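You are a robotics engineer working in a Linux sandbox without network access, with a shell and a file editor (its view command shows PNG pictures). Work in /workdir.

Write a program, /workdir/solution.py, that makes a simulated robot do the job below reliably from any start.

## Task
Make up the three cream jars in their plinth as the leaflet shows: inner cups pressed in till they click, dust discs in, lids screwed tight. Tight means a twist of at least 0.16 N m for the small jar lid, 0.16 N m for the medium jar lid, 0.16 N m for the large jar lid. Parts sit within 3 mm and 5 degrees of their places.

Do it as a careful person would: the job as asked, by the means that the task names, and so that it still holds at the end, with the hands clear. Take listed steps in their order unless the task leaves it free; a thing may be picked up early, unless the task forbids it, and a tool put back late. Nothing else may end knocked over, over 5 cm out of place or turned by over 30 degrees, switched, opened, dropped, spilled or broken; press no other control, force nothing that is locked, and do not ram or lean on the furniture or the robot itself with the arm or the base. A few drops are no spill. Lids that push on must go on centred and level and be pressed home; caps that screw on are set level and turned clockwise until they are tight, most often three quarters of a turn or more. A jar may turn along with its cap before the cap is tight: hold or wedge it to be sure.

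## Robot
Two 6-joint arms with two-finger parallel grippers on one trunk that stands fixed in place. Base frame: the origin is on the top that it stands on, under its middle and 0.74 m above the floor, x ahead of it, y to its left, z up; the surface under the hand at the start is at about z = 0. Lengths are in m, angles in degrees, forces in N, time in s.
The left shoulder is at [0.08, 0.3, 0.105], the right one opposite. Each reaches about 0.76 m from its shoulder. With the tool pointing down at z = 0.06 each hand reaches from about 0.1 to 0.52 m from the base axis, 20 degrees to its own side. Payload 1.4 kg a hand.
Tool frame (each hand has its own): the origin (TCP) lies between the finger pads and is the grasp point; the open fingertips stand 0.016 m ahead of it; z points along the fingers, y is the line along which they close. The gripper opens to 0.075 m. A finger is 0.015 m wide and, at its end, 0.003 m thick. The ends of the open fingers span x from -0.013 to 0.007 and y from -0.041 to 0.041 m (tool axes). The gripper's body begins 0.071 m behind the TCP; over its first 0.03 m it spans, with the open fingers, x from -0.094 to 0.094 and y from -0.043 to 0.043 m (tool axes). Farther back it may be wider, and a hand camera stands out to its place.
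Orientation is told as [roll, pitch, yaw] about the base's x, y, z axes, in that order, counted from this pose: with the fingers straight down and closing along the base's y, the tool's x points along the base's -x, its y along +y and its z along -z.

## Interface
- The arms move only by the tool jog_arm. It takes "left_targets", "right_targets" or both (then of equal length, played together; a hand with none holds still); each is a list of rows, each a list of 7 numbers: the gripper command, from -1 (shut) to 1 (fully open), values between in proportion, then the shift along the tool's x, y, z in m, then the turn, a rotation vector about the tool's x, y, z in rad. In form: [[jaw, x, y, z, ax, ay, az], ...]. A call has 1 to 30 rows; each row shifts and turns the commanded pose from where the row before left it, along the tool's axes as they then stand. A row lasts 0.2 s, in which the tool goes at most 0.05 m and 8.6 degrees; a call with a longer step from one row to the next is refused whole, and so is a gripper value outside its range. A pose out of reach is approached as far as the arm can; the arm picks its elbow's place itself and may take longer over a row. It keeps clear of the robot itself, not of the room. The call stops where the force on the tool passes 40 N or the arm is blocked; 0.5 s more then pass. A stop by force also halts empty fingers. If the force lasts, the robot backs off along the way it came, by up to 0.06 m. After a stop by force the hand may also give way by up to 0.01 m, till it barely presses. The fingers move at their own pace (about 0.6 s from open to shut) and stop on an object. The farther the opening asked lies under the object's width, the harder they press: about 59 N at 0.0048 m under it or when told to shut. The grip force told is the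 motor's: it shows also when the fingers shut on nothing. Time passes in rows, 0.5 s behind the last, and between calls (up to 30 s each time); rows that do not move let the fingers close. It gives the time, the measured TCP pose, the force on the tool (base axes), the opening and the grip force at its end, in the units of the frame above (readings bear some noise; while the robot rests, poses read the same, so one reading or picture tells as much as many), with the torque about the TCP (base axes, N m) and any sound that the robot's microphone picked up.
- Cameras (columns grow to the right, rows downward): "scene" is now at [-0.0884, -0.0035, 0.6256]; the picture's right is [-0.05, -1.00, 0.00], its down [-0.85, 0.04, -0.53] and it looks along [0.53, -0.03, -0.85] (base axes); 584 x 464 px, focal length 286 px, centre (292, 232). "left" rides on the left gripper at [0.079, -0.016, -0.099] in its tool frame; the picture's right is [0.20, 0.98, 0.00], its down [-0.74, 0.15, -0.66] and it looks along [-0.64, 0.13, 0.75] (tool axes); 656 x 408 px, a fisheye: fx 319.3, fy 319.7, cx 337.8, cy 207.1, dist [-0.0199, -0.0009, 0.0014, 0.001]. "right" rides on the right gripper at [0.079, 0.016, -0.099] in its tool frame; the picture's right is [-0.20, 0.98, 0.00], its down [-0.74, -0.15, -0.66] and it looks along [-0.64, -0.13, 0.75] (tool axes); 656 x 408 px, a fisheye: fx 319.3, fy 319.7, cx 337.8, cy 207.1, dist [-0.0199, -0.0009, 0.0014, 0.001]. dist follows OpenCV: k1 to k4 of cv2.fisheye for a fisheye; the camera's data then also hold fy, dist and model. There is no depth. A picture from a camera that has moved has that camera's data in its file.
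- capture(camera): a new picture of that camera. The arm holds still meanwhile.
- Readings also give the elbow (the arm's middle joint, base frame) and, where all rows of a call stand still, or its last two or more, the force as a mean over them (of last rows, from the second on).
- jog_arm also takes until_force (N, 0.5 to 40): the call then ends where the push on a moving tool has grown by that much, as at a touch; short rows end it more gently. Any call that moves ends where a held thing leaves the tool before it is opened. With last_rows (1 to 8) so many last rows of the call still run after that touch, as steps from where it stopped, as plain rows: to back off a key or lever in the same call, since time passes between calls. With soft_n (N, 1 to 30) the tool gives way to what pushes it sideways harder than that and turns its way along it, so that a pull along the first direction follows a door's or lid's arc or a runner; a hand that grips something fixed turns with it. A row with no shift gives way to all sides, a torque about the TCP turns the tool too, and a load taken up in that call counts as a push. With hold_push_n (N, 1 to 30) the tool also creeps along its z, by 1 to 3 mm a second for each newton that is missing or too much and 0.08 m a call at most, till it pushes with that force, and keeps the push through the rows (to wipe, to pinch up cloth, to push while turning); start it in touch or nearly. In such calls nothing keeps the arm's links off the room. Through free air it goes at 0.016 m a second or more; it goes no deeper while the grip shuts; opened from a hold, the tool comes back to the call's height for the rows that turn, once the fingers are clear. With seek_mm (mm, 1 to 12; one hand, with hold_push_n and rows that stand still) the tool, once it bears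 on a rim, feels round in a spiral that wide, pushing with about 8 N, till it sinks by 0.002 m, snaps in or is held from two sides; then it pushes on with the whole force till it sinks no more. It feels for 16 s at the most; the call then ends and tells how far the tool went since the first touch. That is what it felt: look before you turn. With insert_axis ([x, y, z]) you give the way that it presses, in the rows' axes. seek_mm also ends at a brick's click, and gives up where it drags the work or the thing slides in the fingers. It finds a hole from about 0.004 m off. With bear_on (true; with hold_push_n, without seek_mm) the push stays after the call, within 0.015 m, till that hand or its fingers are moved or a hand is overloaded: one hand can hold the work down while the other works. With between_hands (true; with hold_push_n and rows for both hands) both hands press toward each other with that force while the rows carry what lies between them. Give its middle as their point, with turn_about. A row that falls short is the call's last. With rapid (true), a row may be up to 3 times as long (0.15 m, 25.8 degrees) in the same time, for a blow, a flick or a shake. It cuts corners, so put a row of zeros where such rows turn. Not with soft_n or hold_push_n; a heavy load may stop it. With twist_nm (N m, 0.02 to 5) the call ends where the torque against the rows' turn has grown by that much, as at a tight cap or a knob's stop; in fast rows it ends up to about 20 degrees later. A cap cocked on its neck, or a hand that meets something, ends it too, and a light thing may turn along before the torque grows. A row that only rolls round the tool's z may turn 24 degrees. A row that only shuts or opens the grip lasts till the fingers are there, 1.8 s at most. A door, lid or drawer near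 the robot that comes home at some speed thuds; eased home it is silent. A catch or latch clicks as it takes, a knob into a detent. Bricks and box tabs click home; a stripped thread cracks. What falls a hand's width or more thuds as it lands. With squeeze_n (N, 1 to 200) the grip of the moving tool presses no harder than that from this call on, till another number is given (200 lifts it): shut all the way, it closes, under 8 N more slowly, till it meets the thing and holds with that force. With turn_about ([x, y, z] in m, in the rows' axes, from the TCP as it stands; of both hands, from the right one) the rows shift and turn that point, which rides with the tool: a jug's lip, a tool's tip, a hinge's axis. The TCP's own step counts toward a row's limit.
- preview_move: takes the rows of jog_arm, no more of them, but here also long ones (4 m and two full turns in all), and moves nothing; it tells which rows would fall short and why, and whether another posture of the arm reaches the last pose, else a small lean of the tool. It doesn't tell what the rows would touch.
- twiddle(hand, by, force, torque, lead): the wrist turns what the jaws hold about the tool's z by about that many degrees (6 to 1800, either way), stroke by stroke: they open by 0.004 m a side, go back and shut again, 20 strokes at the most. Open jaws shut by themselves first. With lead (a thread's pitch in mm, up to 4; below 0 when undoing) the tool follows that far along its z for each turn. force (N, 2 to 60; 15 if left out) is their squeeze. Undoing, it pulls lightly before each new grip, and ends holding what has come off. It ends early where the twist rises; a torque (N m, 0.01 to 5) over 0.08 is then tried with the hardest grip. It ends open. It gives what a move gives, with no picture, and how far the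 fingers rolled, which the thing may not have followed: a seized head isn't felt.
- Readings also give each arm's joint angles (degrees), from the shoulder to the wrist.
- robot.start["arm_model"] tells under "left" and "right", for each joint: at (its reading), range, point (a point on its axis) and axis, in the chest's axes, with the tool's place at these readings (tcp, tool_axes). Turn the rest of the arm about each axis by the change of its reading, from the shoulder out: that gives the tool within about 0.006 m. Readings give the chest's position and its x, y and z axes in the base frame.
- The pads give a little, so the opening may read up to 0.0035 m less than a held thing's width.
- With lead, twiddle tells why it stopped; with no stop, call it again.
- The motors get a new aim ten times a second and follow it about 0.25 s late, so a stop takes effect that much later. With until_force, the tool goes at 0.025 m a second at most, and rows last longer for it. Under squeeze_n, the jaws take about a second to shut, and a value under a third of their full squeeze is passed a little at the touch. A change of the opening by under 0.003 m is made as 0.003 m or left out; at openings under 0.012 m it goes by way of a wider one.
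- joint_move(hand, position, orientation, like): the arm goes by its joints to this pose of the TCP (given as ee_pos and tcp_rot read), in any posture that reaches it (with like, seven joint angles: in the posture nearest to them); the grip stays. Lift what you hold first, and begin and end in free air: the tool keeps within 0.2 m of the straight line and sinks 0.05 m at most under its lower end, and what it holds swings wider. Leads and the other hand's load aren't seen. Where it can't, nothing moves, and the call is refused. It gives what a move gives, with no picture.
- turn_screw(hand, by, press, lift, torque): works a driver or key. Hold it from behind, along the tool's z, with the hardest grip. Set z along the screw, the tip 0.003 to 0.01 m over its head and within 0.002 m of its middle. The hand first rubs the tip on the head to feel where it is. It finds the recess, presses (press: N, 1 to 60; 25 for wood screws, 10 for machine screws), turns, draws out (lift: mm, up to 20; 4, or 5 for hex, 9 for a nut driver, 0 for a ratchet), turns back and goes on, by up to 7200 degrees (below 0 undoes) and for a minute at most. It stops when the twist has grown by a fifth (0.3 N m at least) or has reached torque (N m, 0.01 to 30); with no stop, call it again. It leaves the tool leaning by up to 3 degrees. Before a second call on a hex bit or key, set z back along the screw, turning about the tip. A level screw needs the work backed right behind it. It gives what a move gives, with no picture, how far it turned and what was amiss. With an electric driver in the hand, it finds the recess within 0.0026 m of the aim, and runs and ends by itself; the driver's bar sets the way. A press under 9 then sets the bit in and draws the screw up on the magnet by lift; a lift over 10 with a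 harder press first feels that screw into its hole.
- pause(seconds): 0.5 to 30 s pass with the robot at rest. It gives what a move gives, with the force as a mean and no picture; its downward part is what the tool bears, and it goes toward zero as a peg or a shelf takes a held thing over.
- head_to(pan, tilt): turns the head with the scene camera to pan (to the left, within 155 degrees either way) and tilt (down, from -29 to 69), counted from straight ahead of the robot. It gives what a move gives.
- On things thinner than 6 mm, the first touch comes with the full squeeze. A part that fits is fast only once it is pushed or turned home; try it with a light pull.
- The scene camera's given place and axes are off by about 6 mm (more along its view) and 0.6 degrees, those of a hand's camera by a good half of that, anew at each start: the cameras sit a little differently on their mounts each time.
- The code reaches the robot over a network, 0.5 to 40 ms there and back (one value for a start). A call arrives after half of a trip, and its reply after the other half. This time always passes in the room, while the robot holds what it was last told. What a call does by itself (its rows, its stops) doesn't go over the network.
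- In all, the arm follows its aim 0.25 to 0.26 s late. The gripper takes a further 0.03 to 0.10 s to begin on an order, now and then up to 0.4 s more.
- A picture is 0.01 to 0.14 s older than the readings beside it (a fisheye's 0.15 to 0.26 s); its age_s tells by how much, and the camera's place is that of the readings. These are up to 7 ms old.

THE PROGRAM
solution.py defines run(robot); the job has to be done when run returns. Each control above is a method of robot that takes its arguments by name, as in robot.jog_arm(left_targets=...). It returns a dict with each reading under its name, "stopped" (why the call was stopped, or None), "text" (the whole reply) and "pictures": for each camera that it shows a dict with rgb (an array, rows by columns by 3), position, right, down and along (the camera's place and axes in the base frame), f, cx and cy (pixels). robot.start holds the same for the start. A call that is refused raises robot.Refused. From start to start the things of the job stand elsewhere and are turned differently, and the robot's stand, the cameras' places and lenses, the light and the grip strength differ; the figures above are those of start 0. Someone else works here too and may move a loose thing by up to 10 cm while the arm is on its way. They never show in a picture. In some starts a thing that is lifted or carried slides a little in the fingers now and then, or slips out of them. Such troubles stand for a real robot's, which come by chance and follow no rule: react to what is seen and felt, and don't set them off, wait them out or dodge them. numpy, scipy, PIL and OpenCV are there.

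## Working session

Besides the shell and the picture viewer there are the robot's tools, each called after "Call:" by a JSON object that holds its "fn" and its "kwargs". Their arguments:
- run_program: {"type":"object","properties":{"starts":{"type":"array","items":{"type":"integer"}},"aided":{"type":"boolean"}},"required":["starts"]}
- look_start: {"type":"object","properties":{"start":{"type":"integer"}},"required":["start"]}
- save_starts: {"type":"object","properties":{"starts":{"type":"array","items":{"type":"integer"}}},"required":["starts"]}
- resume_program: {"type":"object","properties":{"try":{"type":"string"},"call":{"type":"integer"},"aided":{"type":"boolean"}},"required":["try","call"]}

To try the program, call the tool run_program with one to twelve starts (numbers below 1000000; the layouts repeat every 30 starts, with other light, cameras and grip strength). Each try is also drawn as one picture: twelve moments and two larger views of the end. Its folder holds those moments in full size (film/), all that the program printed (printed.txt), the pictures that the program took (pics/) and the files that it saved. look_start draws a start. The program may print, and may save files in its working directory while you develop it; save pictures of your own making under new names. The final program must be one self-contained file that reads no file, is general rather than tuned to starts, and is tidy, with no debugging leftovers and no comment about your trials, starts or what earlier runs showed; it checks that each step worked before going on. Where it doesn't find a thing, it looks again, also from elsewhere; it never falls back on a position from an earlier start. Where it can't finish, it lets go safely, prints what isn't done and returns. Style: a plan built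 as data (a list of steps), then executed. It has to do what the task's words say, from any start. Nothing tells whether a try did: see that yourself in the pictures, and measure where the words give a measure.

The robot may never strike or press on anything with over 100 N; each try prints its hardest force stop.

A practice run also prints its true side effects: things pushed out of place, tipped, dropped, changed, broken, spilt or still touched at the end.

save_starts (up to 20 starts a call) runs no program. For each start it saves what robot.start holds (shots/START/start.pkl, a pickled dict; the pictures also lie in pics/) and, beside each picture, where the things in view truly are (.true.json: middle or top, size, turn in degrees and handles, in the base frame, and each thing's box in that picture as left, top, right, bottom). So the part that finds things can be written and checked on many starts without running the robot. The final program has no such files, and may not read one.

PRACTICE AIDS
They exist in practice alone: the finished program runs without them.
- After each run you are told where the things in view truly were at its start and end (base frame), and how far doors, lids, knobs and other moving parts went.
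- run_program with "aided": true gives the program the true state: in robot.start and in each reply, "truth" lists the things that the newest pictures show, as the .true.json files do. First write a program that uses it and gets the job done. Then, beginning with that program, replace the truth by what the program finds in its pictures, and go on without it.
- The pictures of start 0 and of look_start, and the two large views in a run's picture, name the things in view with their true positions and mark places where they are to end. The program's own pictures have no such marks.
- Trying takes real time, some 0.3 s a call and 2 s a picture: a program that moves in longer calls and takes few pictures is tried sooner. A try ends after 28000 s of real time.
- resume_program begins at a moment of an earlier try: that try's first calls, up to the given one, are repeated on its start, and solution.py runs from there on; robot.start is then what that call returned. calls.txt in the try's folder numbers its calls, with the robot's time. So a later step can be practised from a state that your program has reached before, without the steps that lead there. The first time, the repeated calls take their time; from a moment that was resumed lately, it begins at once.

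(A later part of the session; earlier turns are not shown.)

```bash
cd /workdir && cat src/c_vision.py src/e_bench.py src/f_search.py
```

```text
from b_shapes import *
# ---------------------------------------------------------------- pictures and edge fitting

EDGE_BIAS = 0.25     # pixels by which an edge is seen toward its bright side
GOLD_BIAS = 0.4      # pixels by which a gold thing looks smaller than it is
EDGE_NOISE = 0.7     # pixels; generous, since neighbouring samples err alike
PAD = 64


def camera_pose(data):
    left, _, right = np.linalg.svd(np.array([data["right"], data["down"], data["along"]]).T)
    return pose(left @ right, data["position"])


class Lens:
    def __init__(self, data):
        self.focal = np.array([data["f"], data.get("fy", data["f"])])
        self.centre = np.array([data["cx"], data["cy"]])
        self.dist = data.get("dist")
        self.size = np.array(data["rgb"].shape[1::-1])

    def project(self, points):
        if self.dist is None:
            return points[..., :2] / np.maximum(points[..., 2:], 1e-6) * self.focal + self.centre
        off = np.linalg.norm(points[..., :2], axis=-1, keepdims=True) + 1e-12
        theta = np.arctan2(off, points[..., 2:])
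        bent = theta * np.polyval([*self.dist[::-1], 1], theta ** 2)
        return points[..., :2] / off * bent * self.focal + self.centre

    def covers(self, pixels, margin=4):
        inside = ((pixels > margin) & (pixels < self.size - 1 - margin)).all(-1)
        if self.dist is None:
            return inside
        return inside & (np.linalg.norm((pixels - self.centre) / self.focal, axis=-1) < 0.98)


@dataclass
class Fit:
    pose: np.ndarray      # in the room
    info: np.ndarray      # inverse covariance of a step in the thing's own axes, by its edges alone
    support: float        # share of the edges in view that the picture bears out
    view: float           # share of the edges facing the camera that are in view
    count: int            # edge samples borne out
    breadth: float = 0.0  # the support across the way that the fewest of these edges run

    @property
    def evidence(self):
        """Edge samples borne out, less a share of those that are not."""
        return self.count * (1 - 0.6 * (1 - self.support) / max(self.support, 0.01))


def shares(pixels):
    """How much of a contour's length each of its samples stands for."""
    apart = ((pixels[:, None] - pixels) ** 2).sum(2)
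    lengths = 1 / np.exp(-apart / (0.004 * apart.max() + 1e-9)).sum(1)
    return lengths / lengths.sum()


class Picture(Lens):
    """A picture with its camera's pose in the room and the things known to stand in the way."""

    def __init__(self, data, camera, blockers=()):
        super().__init__(data)
        self.camera, self.blockers = camera, list(blockers)
        self.rgb = np.float32(data["rgb"])
        self.channels = self.rgb @ CHANNELS.T
        grain = self.channels - cv2.blur(self.channels, (3, 3))
        self.faint = 1.5 + 2.0 * np.median(np.abs(grain[::3, ::3]), axis=(0, 1))
        self.slopes = {}

    def pixels(self, points):
        return self.project(carry(inverse(self.camera), points))

    def hidden(self, points, blockers=(), margin=0.0012):
        found = np.zeros(len(points), bool)
        rays = unit(points - self.camera[:3, 3])
        for shape, place in [*self.blockers, *blockers]:
            toward = carry(place, shape.middle) - self.camera[:3, 3]
            close = toward @ toward - (rays @ toward) ** 2 < (shape.extent + margin) ** 2
            if close.any():
                back = inverse(place)
                found[close] |= shape.hides(carry(back, points[close]), carry(back, self.camera[:3, 3]), margin)
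        return found

    def edges(self, shape, place, blockers=()):
        """A shape's edge samples in view: points, pixels, normals, keys, and their share of all."""
        points, outward, keys, seen = shape.contour(carry(inverse(place), self.camera[:3, 3]))
        points, outward, keys = points[seen], outward[seen], keys[seen]
        there = carry(place, points)
        pixels = self.pixels(there)
        tangents = np.cross(outward @ place[:3, :3].T, there - self.camera[:3, 3])
        along = unit(self.pixels(there + 1e-3 * tangents) - pixels)
        normals = np.c_[-along[:, 1], along[:, 0]]
        normals *= np.sign(dot(normals, self.pixels(carry(place, points + 1e-4 * outward)) - pixels))[:, None]
        keep = self.covers(pixels) & ~self.hidden(there, blockers)
        return points[keep], pixels[keep], normals[keep], keys[keep], keep.sum() / max(len(keep), 1)

    def measure(self, pixels, normals, keys, reach):
        """How far along each normal the likeliest edge lies, and how clear it is (0 to 1)."""
        steps = np.arange(-reach - 1.5, reach + 1.6, 0.5)
        across = pixels[:, None] + steps[None, :, None] * normals[:, None]
        along = np.c_[-normals[:, 1], normals[:, 0]][:, None]
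        left, centre, right = (cv2.remap(self.channels, np.float32(across + k * along), None, cv2.INTER_LINEAR,
                                         borderMode=cv2.BORDER_REPLICATE) / self.faint for k in (-1.2, 0, 1.2))
        profile, steps = (left + centre + right) / 3, steps[1:-1]
        rise, skew = profile[:, :-2] - profile[:, 2:], (left - right)[:, 1:-1] / 2.4
        keyed = np.abs(keys).sum(1, keepdims=True) > 0
        strength = np.where(keyed, dot(rise, keys[:, None]).clip(0), np.linalg.norm(rise * [1, 0.5, 0.5], axis=2))
        peaks = np.zeros_like(strength)
        middle = strength[:, 2:-2]
        peaks[:, 2:-2] = middle * ((middle >= strength[:, 1:-3]) & (middle >= strength[:, 3:-1]))
        best = np.argmax(peaks / (peaks + 4) * np.exp(-0.5 * (steps / reach) ** 2), 1).clip(2, len(steps) - 3)
        rows, near = np.arange(len(best)), np.arange(-2, 3)
        weights = (strength[rows[:, None], best[:, None] + near] - 0.4 * strength[rows, best, None]).clip(1e-9)
        offsets = steps[best] + 0.5 * (weights @ near) / weights.sum(1)
        offsets += EDGE_BIAS * np.tanh(rise[rows, best, 0] / 3) + GOLD_BIAS * (keys @ GOLD)
        askew = np.linalg.norm(skew[rows, best] * np.where(keyed, np.abs(keys), [1, 0.5, 0.5]), axis=1)
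        return offsets, ((peaks[rows, best] - 0.7) / 1.5).clip(0, 1) * (1.5 - 2 * askew / (peaks[rows, best] + 1e-9)).clip(0, 1)

    def fit(self, shape, place, prior, blockers=(), reaches=(4, 3, 2, 1.5)):
        """Moves a shape onto its edges. prior(pose) gives misfits in standard deviations."""
        for reach in reaches:
            points, pixels, normals, keys, view = self.edges(shape, place, blockers)
            if len(points) < 8:
                return Fit(place, np.zeros((6, 6)), 0.0, view, 0)
            offsets, clear = self.measure(pixels, normals, keys, reach)
            moved = self.pixels(carry(place, points + 1e-5 * np.eye(3)[:, None]))
            pull = dot(moved - pixels, normals).T / 1e-5
            slope = np.c_[pull, np.cross(points, pull)]
            misfit = prior(place)
            bias = np.stack([prior(place @ step_pose(1e-5 * e)) - misfit for e in np.eye(6)], 1) / 1e-5
            step = np.zeros(6)
            for width in (reach, reach / 2, reach / 3, reach / 3):
                weights = clear / (1 + ((offsets - slope @ step) / width) ** 2) / EDGE_NOISE ** 2
                info = slope.T @ (weights[:, None] * slope)
                step = np.linalg.solve(info + bias.T @ bias + np.eye(6),
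                                       slope.T @ (weights * offsets) - bias.T @ misfit)
            place = place @ step_pose(step)
            borne = clear * np.exp(-0.5 * ((offsets - slope @ step) / 0.7) ** 2)
        lengths = borne * shares(pixels)
        breadth = np.linalg.eigvalsh(normals.T @ (lengths[:, None] * normals))[0]
        return Fit(place, info, float(lengths.sum()), view, int(borne.sum()), float(breadth))

    def slope(self, blur):
        if blur not in self.slopes:
            soft = cv2.GaussianBlur(self.channels, (0, 0), blur) * blur / self.faint
            planes = [np.pad(np.gradient(soft, axis=a), ((PAD, PAD), (PAD, PAD), (0, 0))) for a in (1, 0)]
            self.slopes[blur] = [np.ascontiguousarray(p.transpose(2, 0, 1), np.float32) for p in planes]
        return self.slopes[blur]

    def search(self, shape, places, reach, blockers=(), keep=3):
        """Slides each guess across the picture by up to reach (m); gives the best few poses."""
        found = []
        for place in places:
            _, pixels, normals, keys, _ = self.edges(shape, place, blockers)
            if len(pixels) < 8:
                continue
            sight = place[:3, 3] - self.camera[:3, 3]
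            span = int(min(PAD - 2, reach * self.focal[0] / np.linalg.norm(sight) + 1))
            stride = 1 if span < 10 else 2
            slope_x, slope_y = self.slope(0.8 * stride)
            shifts = np.mgrid[-span:span + 1:stride, -span:span + 1:stride].reshape(2, -1).T
            column, row = (np.round(pixels).astype(int) + PAD).T
            index = np.ravel_multi_index((np.abs(keys).argmax(1), row, column), slope_x.shape)
            index = index[:, None] + shifts @ [1, slope_x.shape[2]]
            x, y, nx, ny = slope_x.take(index), slope_y.take(index), *np.float32(normals.T[:, :, None])
            sign = np.float32(keys.sum(1, keepdims=True))
            rise = -(x * nx + y * ny)
            rise = (np.where(sign == 0, np.abs(rise), rise * sign) - np.abs(x * ny - y * nx)).clip(0)
            scores = (rise / (rise + 1.5)).sum(0) / (len(pixels) + 10)
            side = unit(np.cross(sight, self.camera[:3, 1]))
            ways = np.array([side, unit(np.cross(sight, side))])
            rates = (self.pixels(place[:3, 3] + 1e-4 * ways) - self.pixels(place[:3, 3])) / 1e-4
            found.append((scores.max(), shifted(place, np.linalg.solve(rates.T, shifts[scores.argmax()]) @ ways)))
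        return [place for _, place in sorted(found, key=lambda item: -item[0])[:keep]]

    def find(self, shape, places, reach, prior, blockers=(), keep=3):
        fits = [self.fit(shape, place, prior(place), blockers)
                for place in self.search(shape, places, reach, blockers, keep)]
        return max(fits, key=lambda fit: fit.evidence, default=Fit(places[0], np.zeros((6, 6)), 0.0, 0.0, 0))


def near(place, shift, turn):
    """A prior: about this pose, within shift (m) and turn (rad) along its own axes."""
    back, spread = inverse(place), np.r_[np.broadcast_to(shift, 3), np.broadcast_to(turn, 3)]
    return lambda other: pose_step(back @ other) / spread
from d_arm import *
# ---------------------------------------------------------------- the parts and the bench

SIZES = {"small": 0.021, "medium": 0.025, "large": 0.029}      # half the width of a jar
HEIGHTS = {"jar": (0.038, 0.043, 0.046), "cup": (0.0345, 0.0395, 0.0425), "disc": (0.016,) * 3, "lid": (0.025,) * 3}
SHAPES = {"jar": jar_shape, "cup": cup_shape, "disc": disc_shape, "lid": lid_shape}
NAMES = {"jar": "outer jar", "cup": "inner cup", "disc": "dust disc", "lid": "jar lid"}


class Part:
    """A part's frame lies in the middle of its bottom."""

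    def __init__(self, kind, size):
        self.kind, self.size, self.name = kind, size, f"{list(SIZES)[size]} {NAMES[kind]}"
        self.half, self.height = list(SIZES.values())[size], HEIGHTS[kind][size]
        self.shape = SHAPES[kind](self.half, self.height)
        self.period = {"jar": 90 * DEG, "disc": 180 * DEG}.get(kind)
        self.width = {"jar": 2 * self.half, "cup": 2 * self.half - 0.01, "disc": 0.0025, "lid": 2 * self.half}[kind]
        self.tips = self.height - {"jar": 0.024, "cup": 0.008, "disc": 0.0068, "lid": 0.016}[kind]
        self.squeeze = {"jar": 25, "cup": 10, "disc": 15, "lid": 35}[kind]
        self.colour = {"jar": PINK, "lid": GOLD}.get(kind, LIGHT).argmax()
        self.pose = None
        self.sure = False        # seen by a hand camera at that pose
        self.home = False        # put in its place

    @property
    def middle(self):
        return carry(self.pose, self.shape.middle)


def solid(*solids):
    return Shape(list(solids), [np.zeros((0, 19))])


MAST = solid(Ring(0, 0.055, 0, 0.03), Ring(0, 0.035, 0, 0.6))
# The leaflet stands behind the board, and other people's things may lie beyond its far corners.
SURROUNDS = solid(Hull([(x, y, z) for x, z in ((0.16, -0.03), (0.27, 0.24), (0.4, 0.24), (0.4, -0.03))
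                        for y in (-0.33, 0.33)]),
                  box((-0.03, 0.3), (0.375, 0.7), (-0.03, 0.06)), box((0.02, 0.3), (0.43, 0.7), (-0.03, 0.115)))


@functools.cache
def hand_points(opening):
    """Points on the outside of the hand."""
    levels = np.r_[TIP:-0.015:-0.005, -0.02:-0.07:-0.008]
    sections = np.array([np.interp(-levels, -FINGER[:, 0], column) for column in FINGER.T]).T
    fingers = [(x, side * (opening / 2 + y), z) for z, (_, close, far, inner, outer) in zip(levels, sections)
               for x in np.linspace(close, far, 4) for y in (inner, outer) for side in (1, -1)]
    body = itertools.product(np.linspace(-0.094, 0.098, 9), np.linspace(-0.045, 0.045, 5), (-0.071, -0.12))
    wrist = [(-0.044 + 0.055 * np.cos(a), 0.055 * np.sin(a), z) for a in np.arange(8) * 45 * DEG for z in (-0.17, -0.22)]
    return np.array([*fingers, *body, *wrist])


class Bench:
    """What is known of where things are."""

    def __init__(self):
        self.plinth = self.board = None
        self.parts = {(kind, size): Part(kind, size) for kind in SHAPES for size in range(3)}

    def loose(self):
        return [part for part in self.parts.values() if not part.home]

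    def stack(self, part):
        """The parts of the same jar."""
        return [self.parts[kind, part.size] for kind in SHAPES]

    def placed(self, but=()):
        return [(part.shape, part.pose) for part in self.parts.values() if part.pose is not None and part not in but]

    def things(self, but=()):
        return self.placed(but) + [(PLINTH, self.plinth)]

    def move_plinth(self, place):
        for part in self.parts.values():
            if part.home:
                part.pose = place @ inverse(self.plinth) @ part.pose
        self.plinth = place

    def on_plinth(self, points, margin=0.0):
        return (np.abs(carry(inverse(self.plinth), points)[..., :2]) - PLINTH_HALF).max(-1) < margin

    def off_board(self, points):
        """How far points lie outside the board's edge, along each of its axes."""
        return np.abs(carry(inverse(self.board), points)[..., :2]) - BOARD_HALF

    def ground(self, points, margin=0.0):
        return np.where(self.off_board(points).max(-1) < margin, BOARD_TOP, 0.0)

    def clearance(self, points, but=()):
        """The least gap between these points and anything but the ground."""
        gaps = [0.05]
        for shape, place in [*self.things(but), (SURROUNDS, self.board @ pose(p=UP * PLINTH_TOP)), (MAST, np.eye(4))]:
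            close = np.linalg.norm(points - carry(place, shape.middle), axis=1) < shape.extent + 0.03
            if close.any():
                gaps.append(shape.gap(carry(inverse(place), points[close])).min())
        return min(gaps)

    def headroom(self, points):
        return (points[:, 2] - self.ground(points, 0.002)).min()

    def seat(self, part):
        """Where a part is to end."""
        jar = self.parts["jar", part.size]
        if part is jar:
            return self.plinth @ pose(p=(*POCKETS[part.size][:2], -POCKET_DEPTH))
        rise = {"cup": 0.0015 - part.height, "disc": 0.0015 - 0.0062, "lid": -0.0085}[part.kind]
        return jar.pose @ pose(p=UP * (jar.height + rise))
from e_bench import *
# ---------------------------------------------------------------- finding the plinth and the parts

MAP_POINTS = np.insert(np.mgrid[-0.12:0.62:0.002, -0.62:0.62:0.002].transpose(1, 2, 0), 2, 0.025, axis=2)
LEAFLET = solid(Hull([(x, y, z) for x, z in ((0.165, 0), (0.25, 0.27), (0.5, 0.27), (0.5, 0)) for y in (-0.22, 0.29)]))
FOUND = 0.56         # the support that bears a loose part out
SIGHT = 0.34         # how far a hand camera tells parts apart


def find_plinth(picture, blockers=()):
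    """The plinth's pose from a picture of the whole bench, or None."""
    guesses = [pose(rot(UP * turn * DEG), (x, y, PLINTH_TOP))
               for x in (0.22, 0.32, 0.42) for y in np.arange(-0.2, 0.21, 0.1) for turn in range(-24, 25, 6)]

    def level(guess):
        return near(pose(rot(UP * bearing(guess[:3, 0])), (*guess[:2, 3], PLINTH_TOP)),
                    (0.02, 0.02, 0.0005), (0.001, 0.001, 0.1))

    fit = picture.find(PLINTH, guesses, 0.06, level, blockers, keep=5)
    return flattened(fit.pose) if fit.support > 0.35 else None


def flattened(plinth):
    return pose(rot(UP * bearing(plinth[:3, 0])), (*plinth[:2, 3], PLINTH_TOP))


@functools.cache
def ring_filter(radius):
    y, x = np.mgrid[-20:21, -20:21]
    turn, weight = np.arctan2(y, x), np.exp(-0.5 * ((np.hypot(x, y) - radius) / 1.2) ** 2)
    return np.float32(np.array([-np.cos(turn), -np.sin(turn), np.cos(2 * turn), np.sin(2 * turn)]) * weight / weight.sum() / 2)


def shades(rgb):
    """The colour key of the parts that each pixel could belong to, or -1."""
    red, green, blue = np.moveaxis(np.log(rgb + 12), -1, 0)
    return np.select([green - blue > 0.3, red - green > 0.17, (red > 4.1) & (red - green > -0.12)],
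                     [GOLD.argmax(), PINK.argmax(), LIGHT.argmax()], -1)


def right_colour(picture, bench, part, place):
    """The share of a part's outline that the picture fills with its colour."""
    pixels = picture.edges(part.shape, place, bench.things([part]))[1]
    if len(pixels) < 8:
        return 0.0
    weights = shares(pixels)
    inside = [np.int32(pixels + (weights @ pixels - pixels) * share + 0.5) for share in (0.15, 0.45)]
    return np.mean([weights @ (shades(picture.rgb[at[:, 1], at[:, 0]]) == part.colour) for at in inside])


def blobs(picture, bench):
    """Roundish patches of about a part's size, the clearest first: their colours and places."""
    pixels = np.float32(picture.pixels(MAP_POINTS))
    overhead = cv2.remap(np.float32(picture.channels / picture.faint), pixels, None, cv2.INTER_LINEAR,
                         borderMode=cv2.BORDER_REPLICATE)
    slopes = np.array(np.gradient(cv2.GaussianBlur(overhead, (0, 0), 0.8), axis=(1, 0)))
    x, y = slopes / (np.hypot(*slopes) + 0.4)
    planes = (x, y, x * x - y * y, 2 * x * y)
    roundness = np.max([sum(cv2.filter2D(plane, -1, kernel) for plane, kernel in zip(planes, ring_filter(radius)))
                        for radius in (7, 8.5, 10, 11.5, 13, 14.5, 16)], axis=0)
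    colour = shades(cv2.blur(cv2.remap(picture.rgb, pixels, None, cv2.INTER_LINEAR), (9, 9)))
    score = np.take_along_axis(roundness, colour[..., None], 2)[..., 0] * (picture.covers(pixels) & (colour >= 0))
    peaks = (score == cv2.dilate(score, np.ones((15, 15)))) & (score > 0.14)
    order = np.argsort(-score[peaks])
    colours, points = colour[peaks][order], MAP_POINTS[peaks][order]
    shown = ~picture.hidden(points, [(LEAFLET, bench.board)])
    return list(zip(colours[shown], points[shown]))


def landed(bench, part, R, point):
    """The pose of a part that is turned like this and let down over a point."""
    place = pose(R, (*point[:2], 0.0)) @ pose(p=-part.shape.middle)
    corners = carry(place, part.shape.corners)
    floor = np.where(bench.on_plinth(corners) & bench.on_plinth(point), PLINTH_TOP, bench.ground(corners, -0.003))
    for other in bench.parts.values():
        if other.home:
            over_it = np.linalg.norm(corners[:, :2] - other.pose[:2, 3], axis=1) < other.half - 0.004
            floor = np.maximum(floor, over_it * (other.pose[2, 3] + other.height - 0.008 * (other.kind == "disc")))
    return shifted(place, UP * (floor - corners[:, 2]).max())


def stances(bench, part, point):
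    """The ways a part may stand near a point, and the ways it may have fallen."""
    spins = [rot(UP * part.period * k / 4) for k in range(4)] if part.period else [np.eye(3)]
    leans = [np.eye(3)]
    outside, local = bench.off_board(point), carry(inverse(bench.board), point)
    for axis in (0, 1):
        if abs(outside[axis]) < part.half + 0.012 and outside[1 - axis] < part.half + 0.012:
            outward = bench.board[:3, axis] * np.sign(local[axis])
            leans += [rot(np.cross(UP, outward) * lean * DEG) for lean in (12, 24)]
    about = [heading(turn * DEG) for turn in range(0, 360, 30)]
    if part.kind == "disc":
        fallen = [rot(axis * lean * DEG) @ rot(UP * bearing(axis)) for axis in about for lean in (40, 156)]
    else:
        fallen = [rot(axis * 90 * DEG) @ rot(UP * bearing(axis)) for axis in about]
        fallen += [rot(X_AXIS * np.pi) @ spin for spin in spins]
    return ([landed(bench, part, lean @ spin, point) for lean in leans for spin in spins],
            [landed(bench, part, R, point) for R in fallen])


def resting(bench, part, guess):
    """A prior: about this pose, with the part's lowest point on the ground."""
    about = near(guess, 0.01, 10 * DEG)
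    if bench.on_plinth(carry(guess, part.shape.middle)):
        return about

    def prior(place):
        corners = carry(place, part.shape.corners)
        return np.r_[about(place), (corners[:, 2] - bench.ground(corners, -0.003)).min() / 0.0015]
    return prior


def refind(picture, bench, part, guesses, reach, keep=2):
    fit = picture.find(part.shape, guesses, reach, lambda guess: resting(bench, part, guess), bench.things([part]), keep)
    fit.support = min(fit.support, 3.5 * fit.breadth)
    fit.support *= min(1.0, right_colour(picture, bench, part, fit.pose) / 0.85, fit.count / 40)
    return fit


def recognise(picture, bench, part, point):
    """Fits a part near a point, however it stands or lies."""
    standing, fallen = (refind(picture, bench, part, guesses, 0.02) for guesses in stances(bench, part, point))
    return fallen if fallen.evidence > standing.evidence + 10 and fallen.support > standing.support + 0.05 else standing


def in_view(picture, bench, part, place):
    return (np.linalg.norm(place[:3, 3] - picture.camera[:3, 3]) < SIGHT - 0.03
            and picture.edges(part.shape, place, bench.things([part]))[4] > 0.8)


def survey(picture, bench, loose, anywhere=False):
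    """Brings the loose parts in a hand camera's picture up to date, and gives those that it shows."""
    shown, hints = [], []
    for part in loose:
        if part.pose is not None and in_view(picture, bench, part, part.pose):
            fit = refind(picture, bench, part, [part.pose], 0.01) if part.sure else None
            if fit and fit.support > FOUND:
                part.pose = fit.pose
                shown.append(part)
            else:
                hints.append((part.colour, part.middle))
                part.pose, part.sure = None, False
    if any(part.pose is None for part in loose):
        patches = hints + [(colour, point) for colour, point in blobs(picture, bench)
                           if np.linalg.norm(point - picture.camera[:3, 3]) < SIGHT
                           and (anywhere or not bench.on_plinth(point, -0.004))]
        for part in seek(picture, bench, [part for part in loose if part not in shown], patches, FOUND, 8 if anywhere else 3):
            part.sure = True
            shown.append(part)
    return shown


def seek(picture, bench, sought, patches, least, spare):
    """Matches parts with the patches of a picture that no other part accounts for; gives those matched."""
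    known = [part for part in bench.parts.values() if part.pose is not None and part not in sought and not part.home]
    kept, matches = {part: part.pose for part in sought}, []
    for part in sought:
        part.pose = None
    for colour in {part.colour for part in sought if kept[part] is None}:
        parts, points = [part for part in sought if part.colour == colour], []
        for shade, point in patches:
            if (shade == colour and all(np.linalg.norm(point - other.middle) > other.half + 0.008 for other in known)
                    and all(np.linalg.norm(point[:2] - other[:2]) > 0.012 for other in points)):
                points.append(point)
        fits = [[recognise(picture, bench, part, point) for point in points[:len(parts) + spare]] for part in parts]
        matches += assign(parts, fits, [least + 0.1 * (kept[part] is not None) for part in parts])
    for part in sought:
        part.pose = kept[part]
    for part, fit in matches:
        part.pose = fit.pose
    return [part for part, _ in matches]


def assign(parts, fits, least):
    """Gives each part at most one of its fits, and no two parts the same place."""
    worth = np.array([[fit.count * (fit.support - bar) * (fit.view > 0.65) for fit in row]
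                      for row, bar in zip(fits, least)]).clip(0)
    for first, second in itertools.combinations(range(worth.shape[1]), 2):
        a, b = (carry(fits[worth[:, k].argmax()][k].pose, parts[worth[:, k].argmax()].shape.middle) for k in (first, second))
        if np.linalg.norm(a - b) < 0.028 and worth[:, second].any():
            for row, values in zip(fits, worth):
                if values[second] > values[first]:
                    row[first], values[first] = row[second], values[second]
                values[second] = 0
    return [(parts[i], fits[i][j]) for i, j in zip(*linear_sum_assignment(-worth)) if worth[i, j] > 0]
```

```bash
cd /workdir && cat src/g_moves.py src/h_grasps.py src/i_cell.py
```

```text
from f_search import *
# ---------------------------------------------------------------- getting about

TRAVEL_HEIGHT = 0.13
TRAVEL_GAP = 0.012


def over(point, yaw, height):
    return pose(rot(UP * yaw) @ TOOL_DOWN, (point[0], point[1], height))


def yaw_of(tool):
    return bearing(np.cross(tool[:3, 1], UP))


def backed(tool, distance):
    return tool @ pose(p=-UP * distance)


def outline(arm):
    """Points on the hand and on what it holds, in the tool's frame."""
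    points = hand_points(round(arm.opening, 3))
    return points if arm.held is None else np.vstack([points, carry(arm.grip, arm.held.shape.corners)])


def aloft(arm, goal):
    """The pose at travelling height over a goal, or None."""
    height = max(TRAVEL_HEIGHT, 0.094 + outline(arm)[:, 2].max())
    return arm.leaned(shifted(goal, UP * max(0.0, height - goal[2, 3])))


def clear_way(arm, bench, goal):
    """Whether a pose is near by, with nothing in the straight way to it."""
    here, points = arm.tool, outline(arm)
    step = pose_step(inverse(here) @ goal)
    if np.linalg.norm(step[:3]) > 0.12 or np.linalg.norm(step[3:]) > 45 * DEG:
        return False
    marks = [between(here, goal, share) for share in np.linspace(0, 1, 9)[1:]]
    return all(arm.reaches(mark, 0.0) and bench.clearance(carry(mark, points)) > 0.008 for mark in marks)


def swing_route(arm, bench, first, last):
    """Joint angles along the freest way between two postures, drawing the hand in if need be."""
    points, routes = outline(arm), []
    tucked = [np.r_[end[0], 0, 100 * DEG, 70 * DEG, 90 * DEG, end[5]] for end in (first, last)]
    for marks in ([first, last], [first, tucked[0], last], [first, tucked[1], last], [first, *tucked, last]):
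        route = [a + (b - a) * share for a, b in zip(marks, marks[1:])
                 for share in np.linspace(0, 1, 2 + int(np.abs(b - a).max() / (7 * DEG)))[1:]]
        if bench.plinth is None:
            routes.append((-len(marks), route))
            continue
        gap = min((bench.clearance(carry(arm.chain.true(joints), points)) for joints in route[:-1]), default=1)
        routes.append((-min(gap, TRAVEL_GAP), route))
        if gap > TRAVEL_GAP:
            break
    return min(routes, key=lambda entry: entry[0])[1]


def travel(arm, bench, goal):
    """Goes to a pose: straight where that is free, else up, over everything and down."""
    if goal is None:
        raise Trouble("a place is out of reach")
    if bench.plinth is None or not clear_way(arm, bench, goal):
        ends = [aloft(arm, place) for place in (arm.tool, goal)]
        if ends[1] is None:
            raise Trouble("a place is out of reach")
        first, last = (arm.joints if end is None else arm.joints_for(end) for end in ends)
        route = [first, *swing_route(arm, bench, first, last)]
        if ends[0] is not None and arm.tool[2, 3] < TRAVEL_HEIGHT - 0.03:
            arm.glide(ends[0])
        arm.trim = np.eye(4)
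        if arm.follow([arm.chain.read(joints) for joints in route])["stopped"]:
            raise Trouble("the arm met something on its way")
        if np.abs(arm.joints - last).max() > 2 * DEG:
            arm.glide(ends[1])
        if ends[1][2, 3] < goal[2, 3] + 0.002:
            return
    if arm.glide(goal, 0.7)["stopped"]:
        raise Trouble("the hand met something on its way")


def withdraw(arm, clear, further=0.02):
    """Draws the tool back along its axis until it is clear of a part, and then a little further."""
    for distance in (clear, further):
        goal = arm.leaned(backed(arm.tool, distance), carry(arm.tool, UP * (TIP - distance)))
        arm.glide(backed(arm.tool, distance) if goal is None else goal, 0.5)


def park(arm, bench):
    out = arm.sign * 62 * DEG
    goal = arm.leaned(over(arm.base + 0.19 * heading(out), out, 0.15))
    if np.linalg.norm(arm.tool[:3, 3] - goal[:3, 3]) > 0.025:
        travel(arm, bench, goal)


def lookout(arm, point, yaw=None):
    """A pose at travelling height from which the hand camera sees a point well, or None."""
    yaw = arm.azimuth(point) if yaw is None else yaw
    for drawn_in in (0, 0.04, 0.08, 0.12, -0.04, -0.08):
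        spot = point - drawn_in * heading(arm.azimuth(point))
        goal = arm.leaned(over(spot, yaw, TRAVEL_HEIGHT + 0.004), np.r_[spot[:2], 0.02], 24 * DEG)
        if goal is not None:
            return goal
    return None


# ---------------------------------------------------------------- looking with a hand camera


def snap(arm, bench):
    """Takes a picture with the hand camera, placed by the plinth where that is in view."""
    arm.take(arm.robot.pause(seconds=0.5))
    picture = Picture(arm.robot.capture(camera=arm.side)["pictures"][arm.side], arm.tool @ arm.chain.mount())
    mount_picture(arm, picture)
    fit = sight_plinth(picture, bench, rough=len(arm.chain.views) < 3)
    if fit is not None:
        anchor(arm, bench, inverse(picture.camera) @ fit.pose, fit.info)
        mount_picture(arm, picture)
    return picture


def mount_picture(arm, picture):
    tool = arm.tool
    picture.camera, picture.blockers = tool @ arm.chain.mount(), [(hand_shape(round(arm.opening, 3)), tool)]
    if arm.held:
        picture.blockers.append((arm.held.shape, tool @ arm.grip))


def sight_plinth(picture, bench, rough):
    others = bench.placed()
    if len(picture.edges(PLINTH, bench.plinth, others)[0]) < 60:
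        return None
    for reach, turns, least in [(0.008, [0], 0.45), (0.04, np.arange(-10.5, 11, 3.5), 0.5)][rough:]:
        guesses = [bench.plinth @ pose(rot(UP * turn * DEG)) for turn in turns]
        fit = picture.find(PLINTH, guesses, reach, lambda guess: near(guess, 0.02, 0.1), others)
        if fit.support > least and fit.count > 45 and fit.breadth > 0.06:
            return picture.fit(PLINTH, fit.pose, near(fit.pose, 0.02, 0.1), others, (2, 1.5))
    return None


def anchor(arm, bench, seen, info):
    """Squares the arm's calibration with a sight of the plinth, or notes that the plinth has moved."""
    chain, joints = arm.chain, arm.joints + arm.play

    def amiss(slack):
        step = pose_step(inverse(bench.plinth) @ chain.true(joints) @ chain.mount() @ seen)
        return np.linalg.solve(info + np.diag((slack * VIEW_SPREAD) ** -2), info @ step)

    step = amiss(np.array([20, 20, 2, 2, 2, 20]))
    if len(chain.views) >= CALIBRATION_VIEWS - 2 and (np.hypot(*step[:2]) > 0.004 or abs(step[5]) > 1.2 * DEG):
        bench.move_plinth(bench.plinth @ step_pose(step * [1, 1, 0, 0, 0, 1]))
    elif all(np.linalg.norm(joints - old[0]) > 12 * DEG for old in chain.views):
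        chain.learn_plinth(joints, seen, info, bench.plinth)
    arm.trim = bench.plinth @ inverse(step_pose(amiss(np.array([4, 4, 2, 2, 2, 4])))) @ inverse(bench.plinth)


def study_fingers(arm, data):
    """Finds where the camera sits on the hand from its picture of the empty fingers."""
    picture = Picture(data, arm.chain.told_mount)
    guesses = [pose(p=UP * z) for z in (-0.006, -0.003, 0, 0.003, 0.006)]
    fit = picture.find(hand_shape(round(arm.opening, 4)), guesses, 0.01, lambda _: near(np.eye(4), 0.004, 0.25 * DEG))
    if fit.support > 0.6:
        arm.chain.learn_fingers(inverse(picture.camera) @ fit.pose, fit.info)
    return fit.support > 0.6


def study_grip(arm, picture):
    """Finds how the held part sits in the fingers; tells whether it could."""
    part, tool = arm.held, arm.tool
    picture.blockers, bite = picture.blockers[:1], UP * (TIP - BITE)

    def pinched(guess):
        about = near(guess, 0.003, 5 * DEG)

        def prior(place):
            grip = inverse(tool) @ place
            return np.r_[about(place), (grip[:3, 3] + grip[:3, 2] * part.tips)[1] / 0.001, grip[1, 2] / (2 * DEG)]
        return prior

    for reach, turns in ((0.004, [0]), (0.012, range(-40, 41, 10))):
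        guesses = [tool @ turned(arm.grip, rot(Y_AXIS * turn * DEG), bite) for turn in turns]
        fit = picture.find(part.shape, guesses, reach, pinched)
        if fit.support > 0.6:
            break
    if fit.support > 0.42:
        arm.grip = inverse(tool) @ fit.pose
    mount_picture(arm, picture)
    return fit.support > 0.42


def calibration_poses(arm, bench):
    """Poses that show the plinth and differ as much as they can."""
    lens, choices = Lens(arm.robot.start["pictures"][arm.side]), []
    pockets = carry(bench.plinth, [(x, y, 0) for x, y, _ in POCKETS])
    for turn, radius, roll, lean in itertools.product((-25, 0, 25), (0.2, 0.28, 0.36, 0.43), range(-100, 101, 25), (0, 15)):
        azimuth = arm.azimuth(pockets[1]) + turn * DEG
        goal = over(arm.base + radius * heading(azimuth), azimuth + roll * DEG, TRAVEL_HEIGHT + 0.005)
        goal = turned(goal, rot(np.cross(heading(azimuth), UP) * lean * DEG), goal[:3, 3])
        pixels = lens.project(carry(inverse(goal @ arm.chain.mount()), pockets))
        if (lens.covers(pixels, 35).all() and pixels[:, 1].mean() < 170 and arm.reaches(goal, 4 * DEG)
                and bench.clearance(carry(goal, outline(arm))) > 0.03):
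            choices.append((arm.joints_for(goal), goal))
    chosen = sorted(choices, key=lambda choice: np.linalg.norm(choice[0] - arm.chain.home))[:1]
    weights = np.array([2, 2, 2, 2, 2, 0.7])
    while len(chosen) < min(CALIBRATION_VIEWS, len(choices)):
        chosen.append(max(choices, key=lambda c: min(np.linalg.norm(weights * (c[0] - old[0])) for old in chosen)))
    return [goal for _, goal in chosen[:1] + sorted(chosen[1:], key=lambda choice: choice[0][5])]
from g_moves import *
# ---------------------------------------------------------------- choosing grasps and places

MOST_TILT = 40 * DEG         # of the tool
# How far over its seat a part begins to enter.
ENTRY = {"jar": lambda part: POCKET_DEPTH, "cup": lambda part: part.height - 0.0015,
         "disc": lambda part: 0.0062, "lid": lambda part: 0.01}


@dataclass
class Grasp:
    arm: Arm
    hold: np.ndarray         # the tool's pose in the part's frame
    settled: np.ndarray      # the same once the fingers have squared the part up
    opening: float
    direct: bool             # whether the part can go to its seat like this


def hold_pose(part, yaw, pitch=0.0, roll=0.0):
    height = part.tips + BITE
    if abs(pitch) > 110 * DEG:
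        height = min(height, 0.012) - 0.002
    elif part.kind == "disc":
        height += 0.004 * abs(np.sin(pitch)) + 0.005 * abs(np.sin(roll))
    R = rot(UP * yaw) @ TOOL_DOWN @ rot(Y_AXIS * pitch) @ rot(X_AXIS * roll)
    return backed(pose(R, UP * height), TIP - BITE)


def depth(part, hold):
    """How far the tool must draw back for its tips to be clear of the part."""
    return TIP - carry(inverse(hold), part.shape.corners)[:, 2].min()


def free_room(bench, tool, opening, but, backs=(0.0, 0.015)):
    """The least gap to other things as the hand comes down on a pose."""
    points = [carry(backed(tool, back), hand_points(round(opening, 3))) for back in backs]
    return min(bench.headroom(points[0]) + 0.004, *(bench.clearance(there, but) for there in points))


def holds(part):
    """Ways to take a part as (pitch, roll, yaw), in groups from the best to the worst."""
    yaws = np.arange(0, 359, part.period / DEG if part.period else 15) * DEG
    rolls = (0, 8, 16) if part.period else (0,)
    pitches = (0, 8, 16, 24, 32) if part.kind == "disc" else (0, 8, 16, 24, 32, 40, 52, 58, 70, 90, 142, 148, 160, 180)
    for pitch, roll in sorted(itertools.product(pitches, rolls), key=lambda pair: pair[0] + 1.5 * pair[1]):
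        yield [(p * DEG, r * DEG, yaw) for p in {pitch, -pitch} for r in {roll, -roll} for yaw in yaws]


def best_grasp(arm, bench, part, shunned=(), least=0.003):
    """The best way for an arm to take a part as it lies, with its cost, or None."""
    found = []
    for rank, group in enumerate(holds(part)):
        for pitch, roll, yaw in group:
            hold = hold_pose(part, yaw, pitch, roll)
            tool = part.pose @ hold
            slant = angle(tool[:3, 2], -UP)
            if slant > MOST_TILT or any(other is arm and np.linalg.norm(pose_step(inverse(tool) @ old)) < 0.4
                                        for other, old in shunned):
                continue
            joints = arm.joints_for(tool)
            if arm.chain.room(joints) < 2 * JOINT_MARGIN or not arm.reaches(backed(tool, min(0.02, depth(part, hold)))):
                continue
            for slack in (0.018, 0.012):
                opening = min(OPEN, part.width + slack)
                room = free_room(bench, tool, opening, [part])
                if room > least:
                    cost = (rank + 400 * max(0, 0.009 - room) + 0.4 * abs(joints[5]) + 60 * (0.018 - slack)
                            + 0.3 * abs(joints[5] - arm.joints[5]) + 2 * max(0, 8 * DEG - arm.chain.room(joints)) + slant)
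                    found.append((cost, Grasp(arm, hold, hold_pose(part, yaw, pitch), opening, pitch == 0)))
                if room > 0.009:
                    break
        if found and min(cost for cost, _ in found) < rank + 2:
            break
    return min(found, key=lambda entry: entry[0], default=None)


def tool_at_seat(bench, part, grip, yaw, rise=0.0):
    return bench.seat(part) @ pose(rot(UP * yaw), UP * rise) @ inverse(grip)


def seating(arm, bench, part, grip):
    """The best turn at which an arm brings a part to its seat, with its cost, or None."""
    found = []
    for yaw in np.arange(0, 359, 90 if part.kind == "jar" else 10) * DEG:
        seated, entering = (tool_at_seat(bench, part, grip, yaw, rise) for rise in (0, ENTRY[part.kind](part) + 0.003))
        if not arm.reaches(seated):
            continue
        able = arm.leaned(entering, carry(entering, grip[:3, 3]), 6 * DEG)
        room = free_room(bench, seated, part.width + 0.01, bench.stack(part), (0.0,))
        if able is not None and room > 0.002:
            joints = arm.joints_for(able)
            roll = abs(joints[5] + 95 * DEG) if part.kind == "lid" else 0.2 * abs(joints[5])
            found.append((roll + 60 * angle(able[:3, 2], entering[:3, 2]) + 400 * max(0, 0.008 - room)
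                          + 12 * max(0, 7 * DEG - arm.chain.room(joints)), yaw))
    return min(found, default=None)


def free_spots(bench, part, arms):
    """Flat places with room for a part that all these arms reach, the best first."""
    ring = np.array([(part.half * 1.3) * heading(turn * DEG) + UP * z for turn in range(0, 360, 30) for z in (0.012, 0.025)])
    found = []
    for x, y in itertools.product(np.arange(0.09, 0.47, 0.015), np.arange(-0.36, 0.361, 0.015)):
        spot = np.array([x, y, 0.0])
        radii = [np.linalg.norm(spot - arm.base) for arm in arms]
        if 0.22 < min(radii) and max(radii) < 0.44 and abs(bench.off_board(spot).max()) > part.half + 0.008:
            room = bench.clearance(spot + ring, [part])
            if room > 0.008:
                found.append((max(0, 0.04 - room) + 0.5 * max(0, max(radii) - 0.36) + 0.03 * abs(x - 0.22), spot))
    return [spot for _, spot in sorted(found, key=lambda entry: entry[0])]


def setting_down(arm, bench, taker):
    """The tool's pose that puts the held part down within the taker's reach, as upright as can be."""
    part, grip = arm.held, arm.grip
    spots = free_spots(bench, part, [arm, taker])[:60:3]
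    pitch = np.arctan2(grip[0, 2], -grip[2, 2])
    for left_over in np.array([0, 10, 20, 90, 100, 110, 180]) * DEG:
        slant = pitch - np.sign(pitch) * left_over
        if abs(slant) > MOST_TILT:
            continue
        for spot in spots:
            found = []
            for yaw in np.arange(0, 359, 20) * DEG:
                R = over(spot, yaw, 0)[:3, :3] @ rot(Y_AXIS * slant) @ grip[:3, :3]
                tool = landed(bench, part, swing(R[:, 2], UP) @ R if left_over == 0 else R, spot) @ inverse(grip)
                joints = arm.joints_for(shifted(tool, UP * 0.02))
                if arm.chain.room(joints) > JOINT_MARGIN and arm.reaches(tool):
                    room = free_room(bench, tool, part.width + 0.014, [part])
                    if room > 0.004:
                        found.append((400 * max(0, 0.012 - room) + 0.4 * abs(joints[5] - arm.joints[5])
                                      + 6 * max(0, 10 * DEG - arm.chain.room(joints)), tool))
            if found:
                return min(found, key=lambda entry: entry[0])[1]
    return None


def roll_range(arm, axis, height):
    """The longest run of yaws, in clockwise order, at which the upright tool reaches a point."""
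    yaws = arm.azimuth(axis) + np.arange(120, -121, -5) * DEG
    runs = [list(run) for able, run in itertools.groupby(yaws, lambda yaw: arm.reaches(over(axis, yaw, height), 2 * DEG)) if able]
    return max(runs, key=len, default=[])
from h_grasps import *
# ---------------------------------------------------------------- finding, taking and putting down


class Cell:
    """The robot at its bench. One arm works at a time, while the other is parked."""

    def __init__(self, robot):
        self.robot, self.bench = robot, Bench()
        self.arms = [Arm(robot, side) for side in ("left", "right")]
        self.decoys, self.shunned = [], []      # places that held nothing, grasps that failed

    def go(self, arm, goal):
        for other in self.arms:
            if other is not arm:
                park(other, self.bench)
        travel(arm, self.bench, goal)

    def scene(self):
        for arm in self.arms:
            park(arm, self.bench)
        data = self.robot.capture(camera="scene")["pictures"]["scene"]
        return Picture(data, camera_pose(data))

    def overview(self):
        """Looks for the parts that no hand camera has placed in a picture of the whole bench."""
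        bench, picture = self.bench, self.scene()
        sought = [part for part in bench.loose() if not part.sure]
        for part in sought:
            part.pose = None
        patches = [(colour, point) for colour, point in blobs(picture, bench) if not bench.on_plinth(point, -0.004)
                   and all(np.linalg.norm(point[:2] - decoy[:2]) > 0.02 for decoy in self.decoys)]
        seek(picture, bench, sought, patches, 0.35, 8)

    def look(self, arm, anywhere=False):
        picture = snap(arm, self.bench)
        return survey(picture, self.bench, [part for part in self.bench.loose() if part is not arm.held], anywhere)

    def nearest(self, point):
        return min(self.arms, key=lambda arm: np.linalg.norm(point - arm.base))

    def nearest_hand(self, point):
        return min(self.arms, key=lambda arm: np.linalg.norm(point - arm.tool[:3, 3]))

    def sweep(self, part):
        """Looks for a part all over the bench with the hand cameras."""
        spots = [carry(self.bench.plinth, (-0.02, y, 0)) for y in (0.08, -0.08)]
        for arm in self.arms:
            spots += [arm.base + radius * heading(-arm.sign * turn * DEG) for radius, turns in
                      ((0.36, (-35, -5, 25, 55, 75)), (0.17, (85, 45, 0, -45))) for turn in turns]
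        for spot in spots:
            arm = self.nearest(spot)
            goal = lookout(arm, spot)
            if goal is not None and self.bench.clearance(carry(goal, outline(arm))) > TRAVEL_GAP:
                self.go(arm, goal)
                if part in self.look(arm, anywhere=True):
                    return
        self.decoys.clear()
        raise Trouble("it is nowhere to be seen")

    def seaters(self, part):
        """The arms that can put a part in its place, the best first."""
        grip, seat = inverse(hold_pose(part, 0.0)), self.bench.seat(part)[:3, 3]
        options = [(seating(arm, self.bench, part, grip), arm) for arm in self.arms]
        costs = {arm: option[0] + 20 * np.linalg.norm(seat - arm.base) for option, arm in options if option}
        if not costs:
            raise Trouble("its place is out of reach")
        return [arm for arm in sorted(costs, key=costs.get) if costs[arm] < min(costs.values()) + 1.5]

    def choose(self, part, seaters):
        """The best grasp by either arm, or None."""
        for least in (0.003, -0.001):
            options = [best_grasp(arm, self.bench, part, self.shunned, least) for arm in self.arms]
            options = [(cost + 4 * (grasp.arm not in seaters or not grasp.direct), grasp) for cost, grasp in filter(None, options)]
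            if options:
                return min(options, key=lambda option: option[0])[1]
        return None

    def approach(self, part, seaters):
        """Brings a hand just over a part that it has seen from there, and gives the grasp."""
        for attempt in range(6):
            if part.pose is None and attempt < 4:
                self.overview()
            if part.pose is None:
                self.sweep(part)
            spot, grasp = part.middle, self.choose(part, seaters)
            arm = grasp.arm if grasp else self.nearest(spot)
            self.go(arm, lookout(arm, spot, grasp and yaw_of(part.pose @ grasp.hold)))
            if arm.jaw < OPEN:
                arm.spread(OPEN)
            if part not in self.look(arm, self.bench.on_plinth(spot)) and not part.sure:
                self.decoys.append(spot)
                part.pose = None
                continue
            grasp = self.choose(part, seaters)
            if grasp is None:
                self.shunned.clear()
                raise Trouble("no hand can get at it")
            if grasp.arm is arm and np.linalg.norm(part.middle - spot) < 0.04 and self.poise(part, grasp):
                return grasp
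        raise Trouble("it is never where it was seen")

    def poise(self, part, grasp):
        """Looks at a part from close over its grasp; tells whether it is still there."""
        arm, tool, before = grasp.arm, part.pose @ grasp.hold, part.pose
        self.go(arm, arm.leaned(backed(tool, depth(part, grasp.hold) + 0.02), tool[:3, 3]))
        picture = snap(arm, self.bench)
        fit = refind(picture, self.bench, part, [part.pose], 0.006)
        if fit.support < 0.5 or np.linalg.norm(fit.pose[:3, 3] - before[:3, 3]) > 0.012:
            part.pose, part.sure = None, False
            survey(picture, self.bench, self.bench.loose())
            return False
        spin = 0.0 if part.period else rotvec(before[:3, :3].T @ fit.pose[:3, :3])[2]
        part.pose = fit.pose @ pose(rot(-UP * spin))
        return True

    def take(self, part, grasp):
        """Shuts the poised hand on a part and lifts it."""
        arm, tool, bite = grasp.arm, part.pose @ grasp.hold, UP * (TIP - BITE)
        clear = depth(part, grasp.hold) + 0.005
        self.shunned.append((arm, tool))
        arm.spread(grasp.opening)
        above = arm.leaned(backed(tool, clear), carry(tool, UP * (TIP - clear)))
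        if above is None:
            raise Trouble("it is out of reach")
        arm.glide(above, 0.5)
        arm.settle(above, 0.0012, bite, 0.003, tries=4)
        for _ in range(2):
            if not arm.glide(tool, 0.3, until_force=10)["stopped"]:
                break
        if np.linalg.norm(arm.miss(tool, bite)[0]) > 0.007:
            withdraw(arm, clear)
            raise Trouble("the fingers met something on the way down")
        arm.settle(tool, 0.0012, bite, 0.001, tries=5)
        arm.shut(part.squeeze)
        if not part.width - 0.0075 < arm.opening < part.width + 0.004 or arm.opening < 0.0012:
            arm.spread(grasp.opening)
            withdraw(arm, clear)
            raise Trouble("the fingers did not shut on it")
        self.shunned.pop()
        self.decoys.clear()
        arm.held, arm.grip, part.pose, part.sure = part, inverse(grasp.settled), None, False
        lifted = arm.leaned(shifted(arm.tool, UP * 0.04))
        arm.glide(shifted(arm.tool, UP * 0.04) if lifted is None else lifted, 0.5)

    def check_hold(self, arm):
        """Raises Trouble if the held part has left the fingers."""
        if arm.opening < max(0.0012, arm.held.width - 0.012):
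            arm.held = None
            arm.spread(OPEN)
            arm.still(5)
            self.look(arm)
            raise Trouble("it slipped out of the fingers")

    def see_hold(self, arm):
        """Takes a picture and finds the held part in it; gives the picture and whether it was found."""
        self.check_hold(arm)
        picture = snap(arm, self.bench)
        self.check_hold(arm)
        return picture, study_grip(arm, picture)

    def release(self, arm, slack=0.012):
        part, clear = arm.held, depth(arm.held, inverse(arm.grip)) + 0.004
        part.pose, arm.held = arm.tool @ arm.grip, None
        arm.spread(part.width + slack)
        arm.still(2)
        withdraw(arm, clear)

    def set_down(self, arm, taker):
        """Puts the held part on a free place where the taker can get it."""
        part, tool = arm.held, setting_down(arm, self.bench, taker)
        if tool is None:
            raise Trouble("there is no free place to put it down")
        seen = arm.leaned(shifted(tool, UP * 0.07), carry(tool, arm.grip[:3, 3]))
        self.go(arm, seen)
        picture, _ = self.see_hold(arm)
        survey(picture, self.bench, [other for other in self.bench.loose() if other is not part and other.pose is not None])
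        tool = setting_down(arm, self.bench, taker)
        self.go(arm, None if tool is None else arm.leaned(shifted(tool, UP * 0.02)))
        self.check_hold(arm)
        arm.glide(shifted(tool, UP * 0.004), 0.3)
        for _ in range(3):
            if carry(arm.tool @ arm.grip, part.shape.corners)[:, 2].min() > self.bench.ground(tool[:3, 3]) + 0.001:
                arm.glide(tool, 0.3, until_force=8)
        self.release(arm, 0.016)
        if tilt(part.pose) < 30 * DEG:
            part.pose = landed(self.bench, part, swing(part.pose[:3, 2], UP) @ part.pose[:3, :3], part.middle)
            part.sure = True

    def fetch(self, part):
        """Gets a part square into a hand that can put it in its place, and gives that arm."""
        seaters = self.seaters(part)
        for _ in range(6):
            grasp = self.approach(part, seaters)
            arm = grasp.arm
            self.take(part, grasp)
            _, seen = self.see_hold(arm)
            if seen and arm in seaters and angle(arm.grip[:3, 2], -UP) < 7 * DEG:
                return arm
            self.set_down(arm, arm if arm in seaters else seaters[0])
        raise Trouble("it would not sit square in the hand")

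    def let_go(self):
        """Leaves both hands empty, open and clear of the work."""
        for arm in self.arms:
            if arm.held is not None:
                try:
                    self.check_hold(arm)
                    self.set_down(arm, arm)
                except Trouble:
                    pass
```

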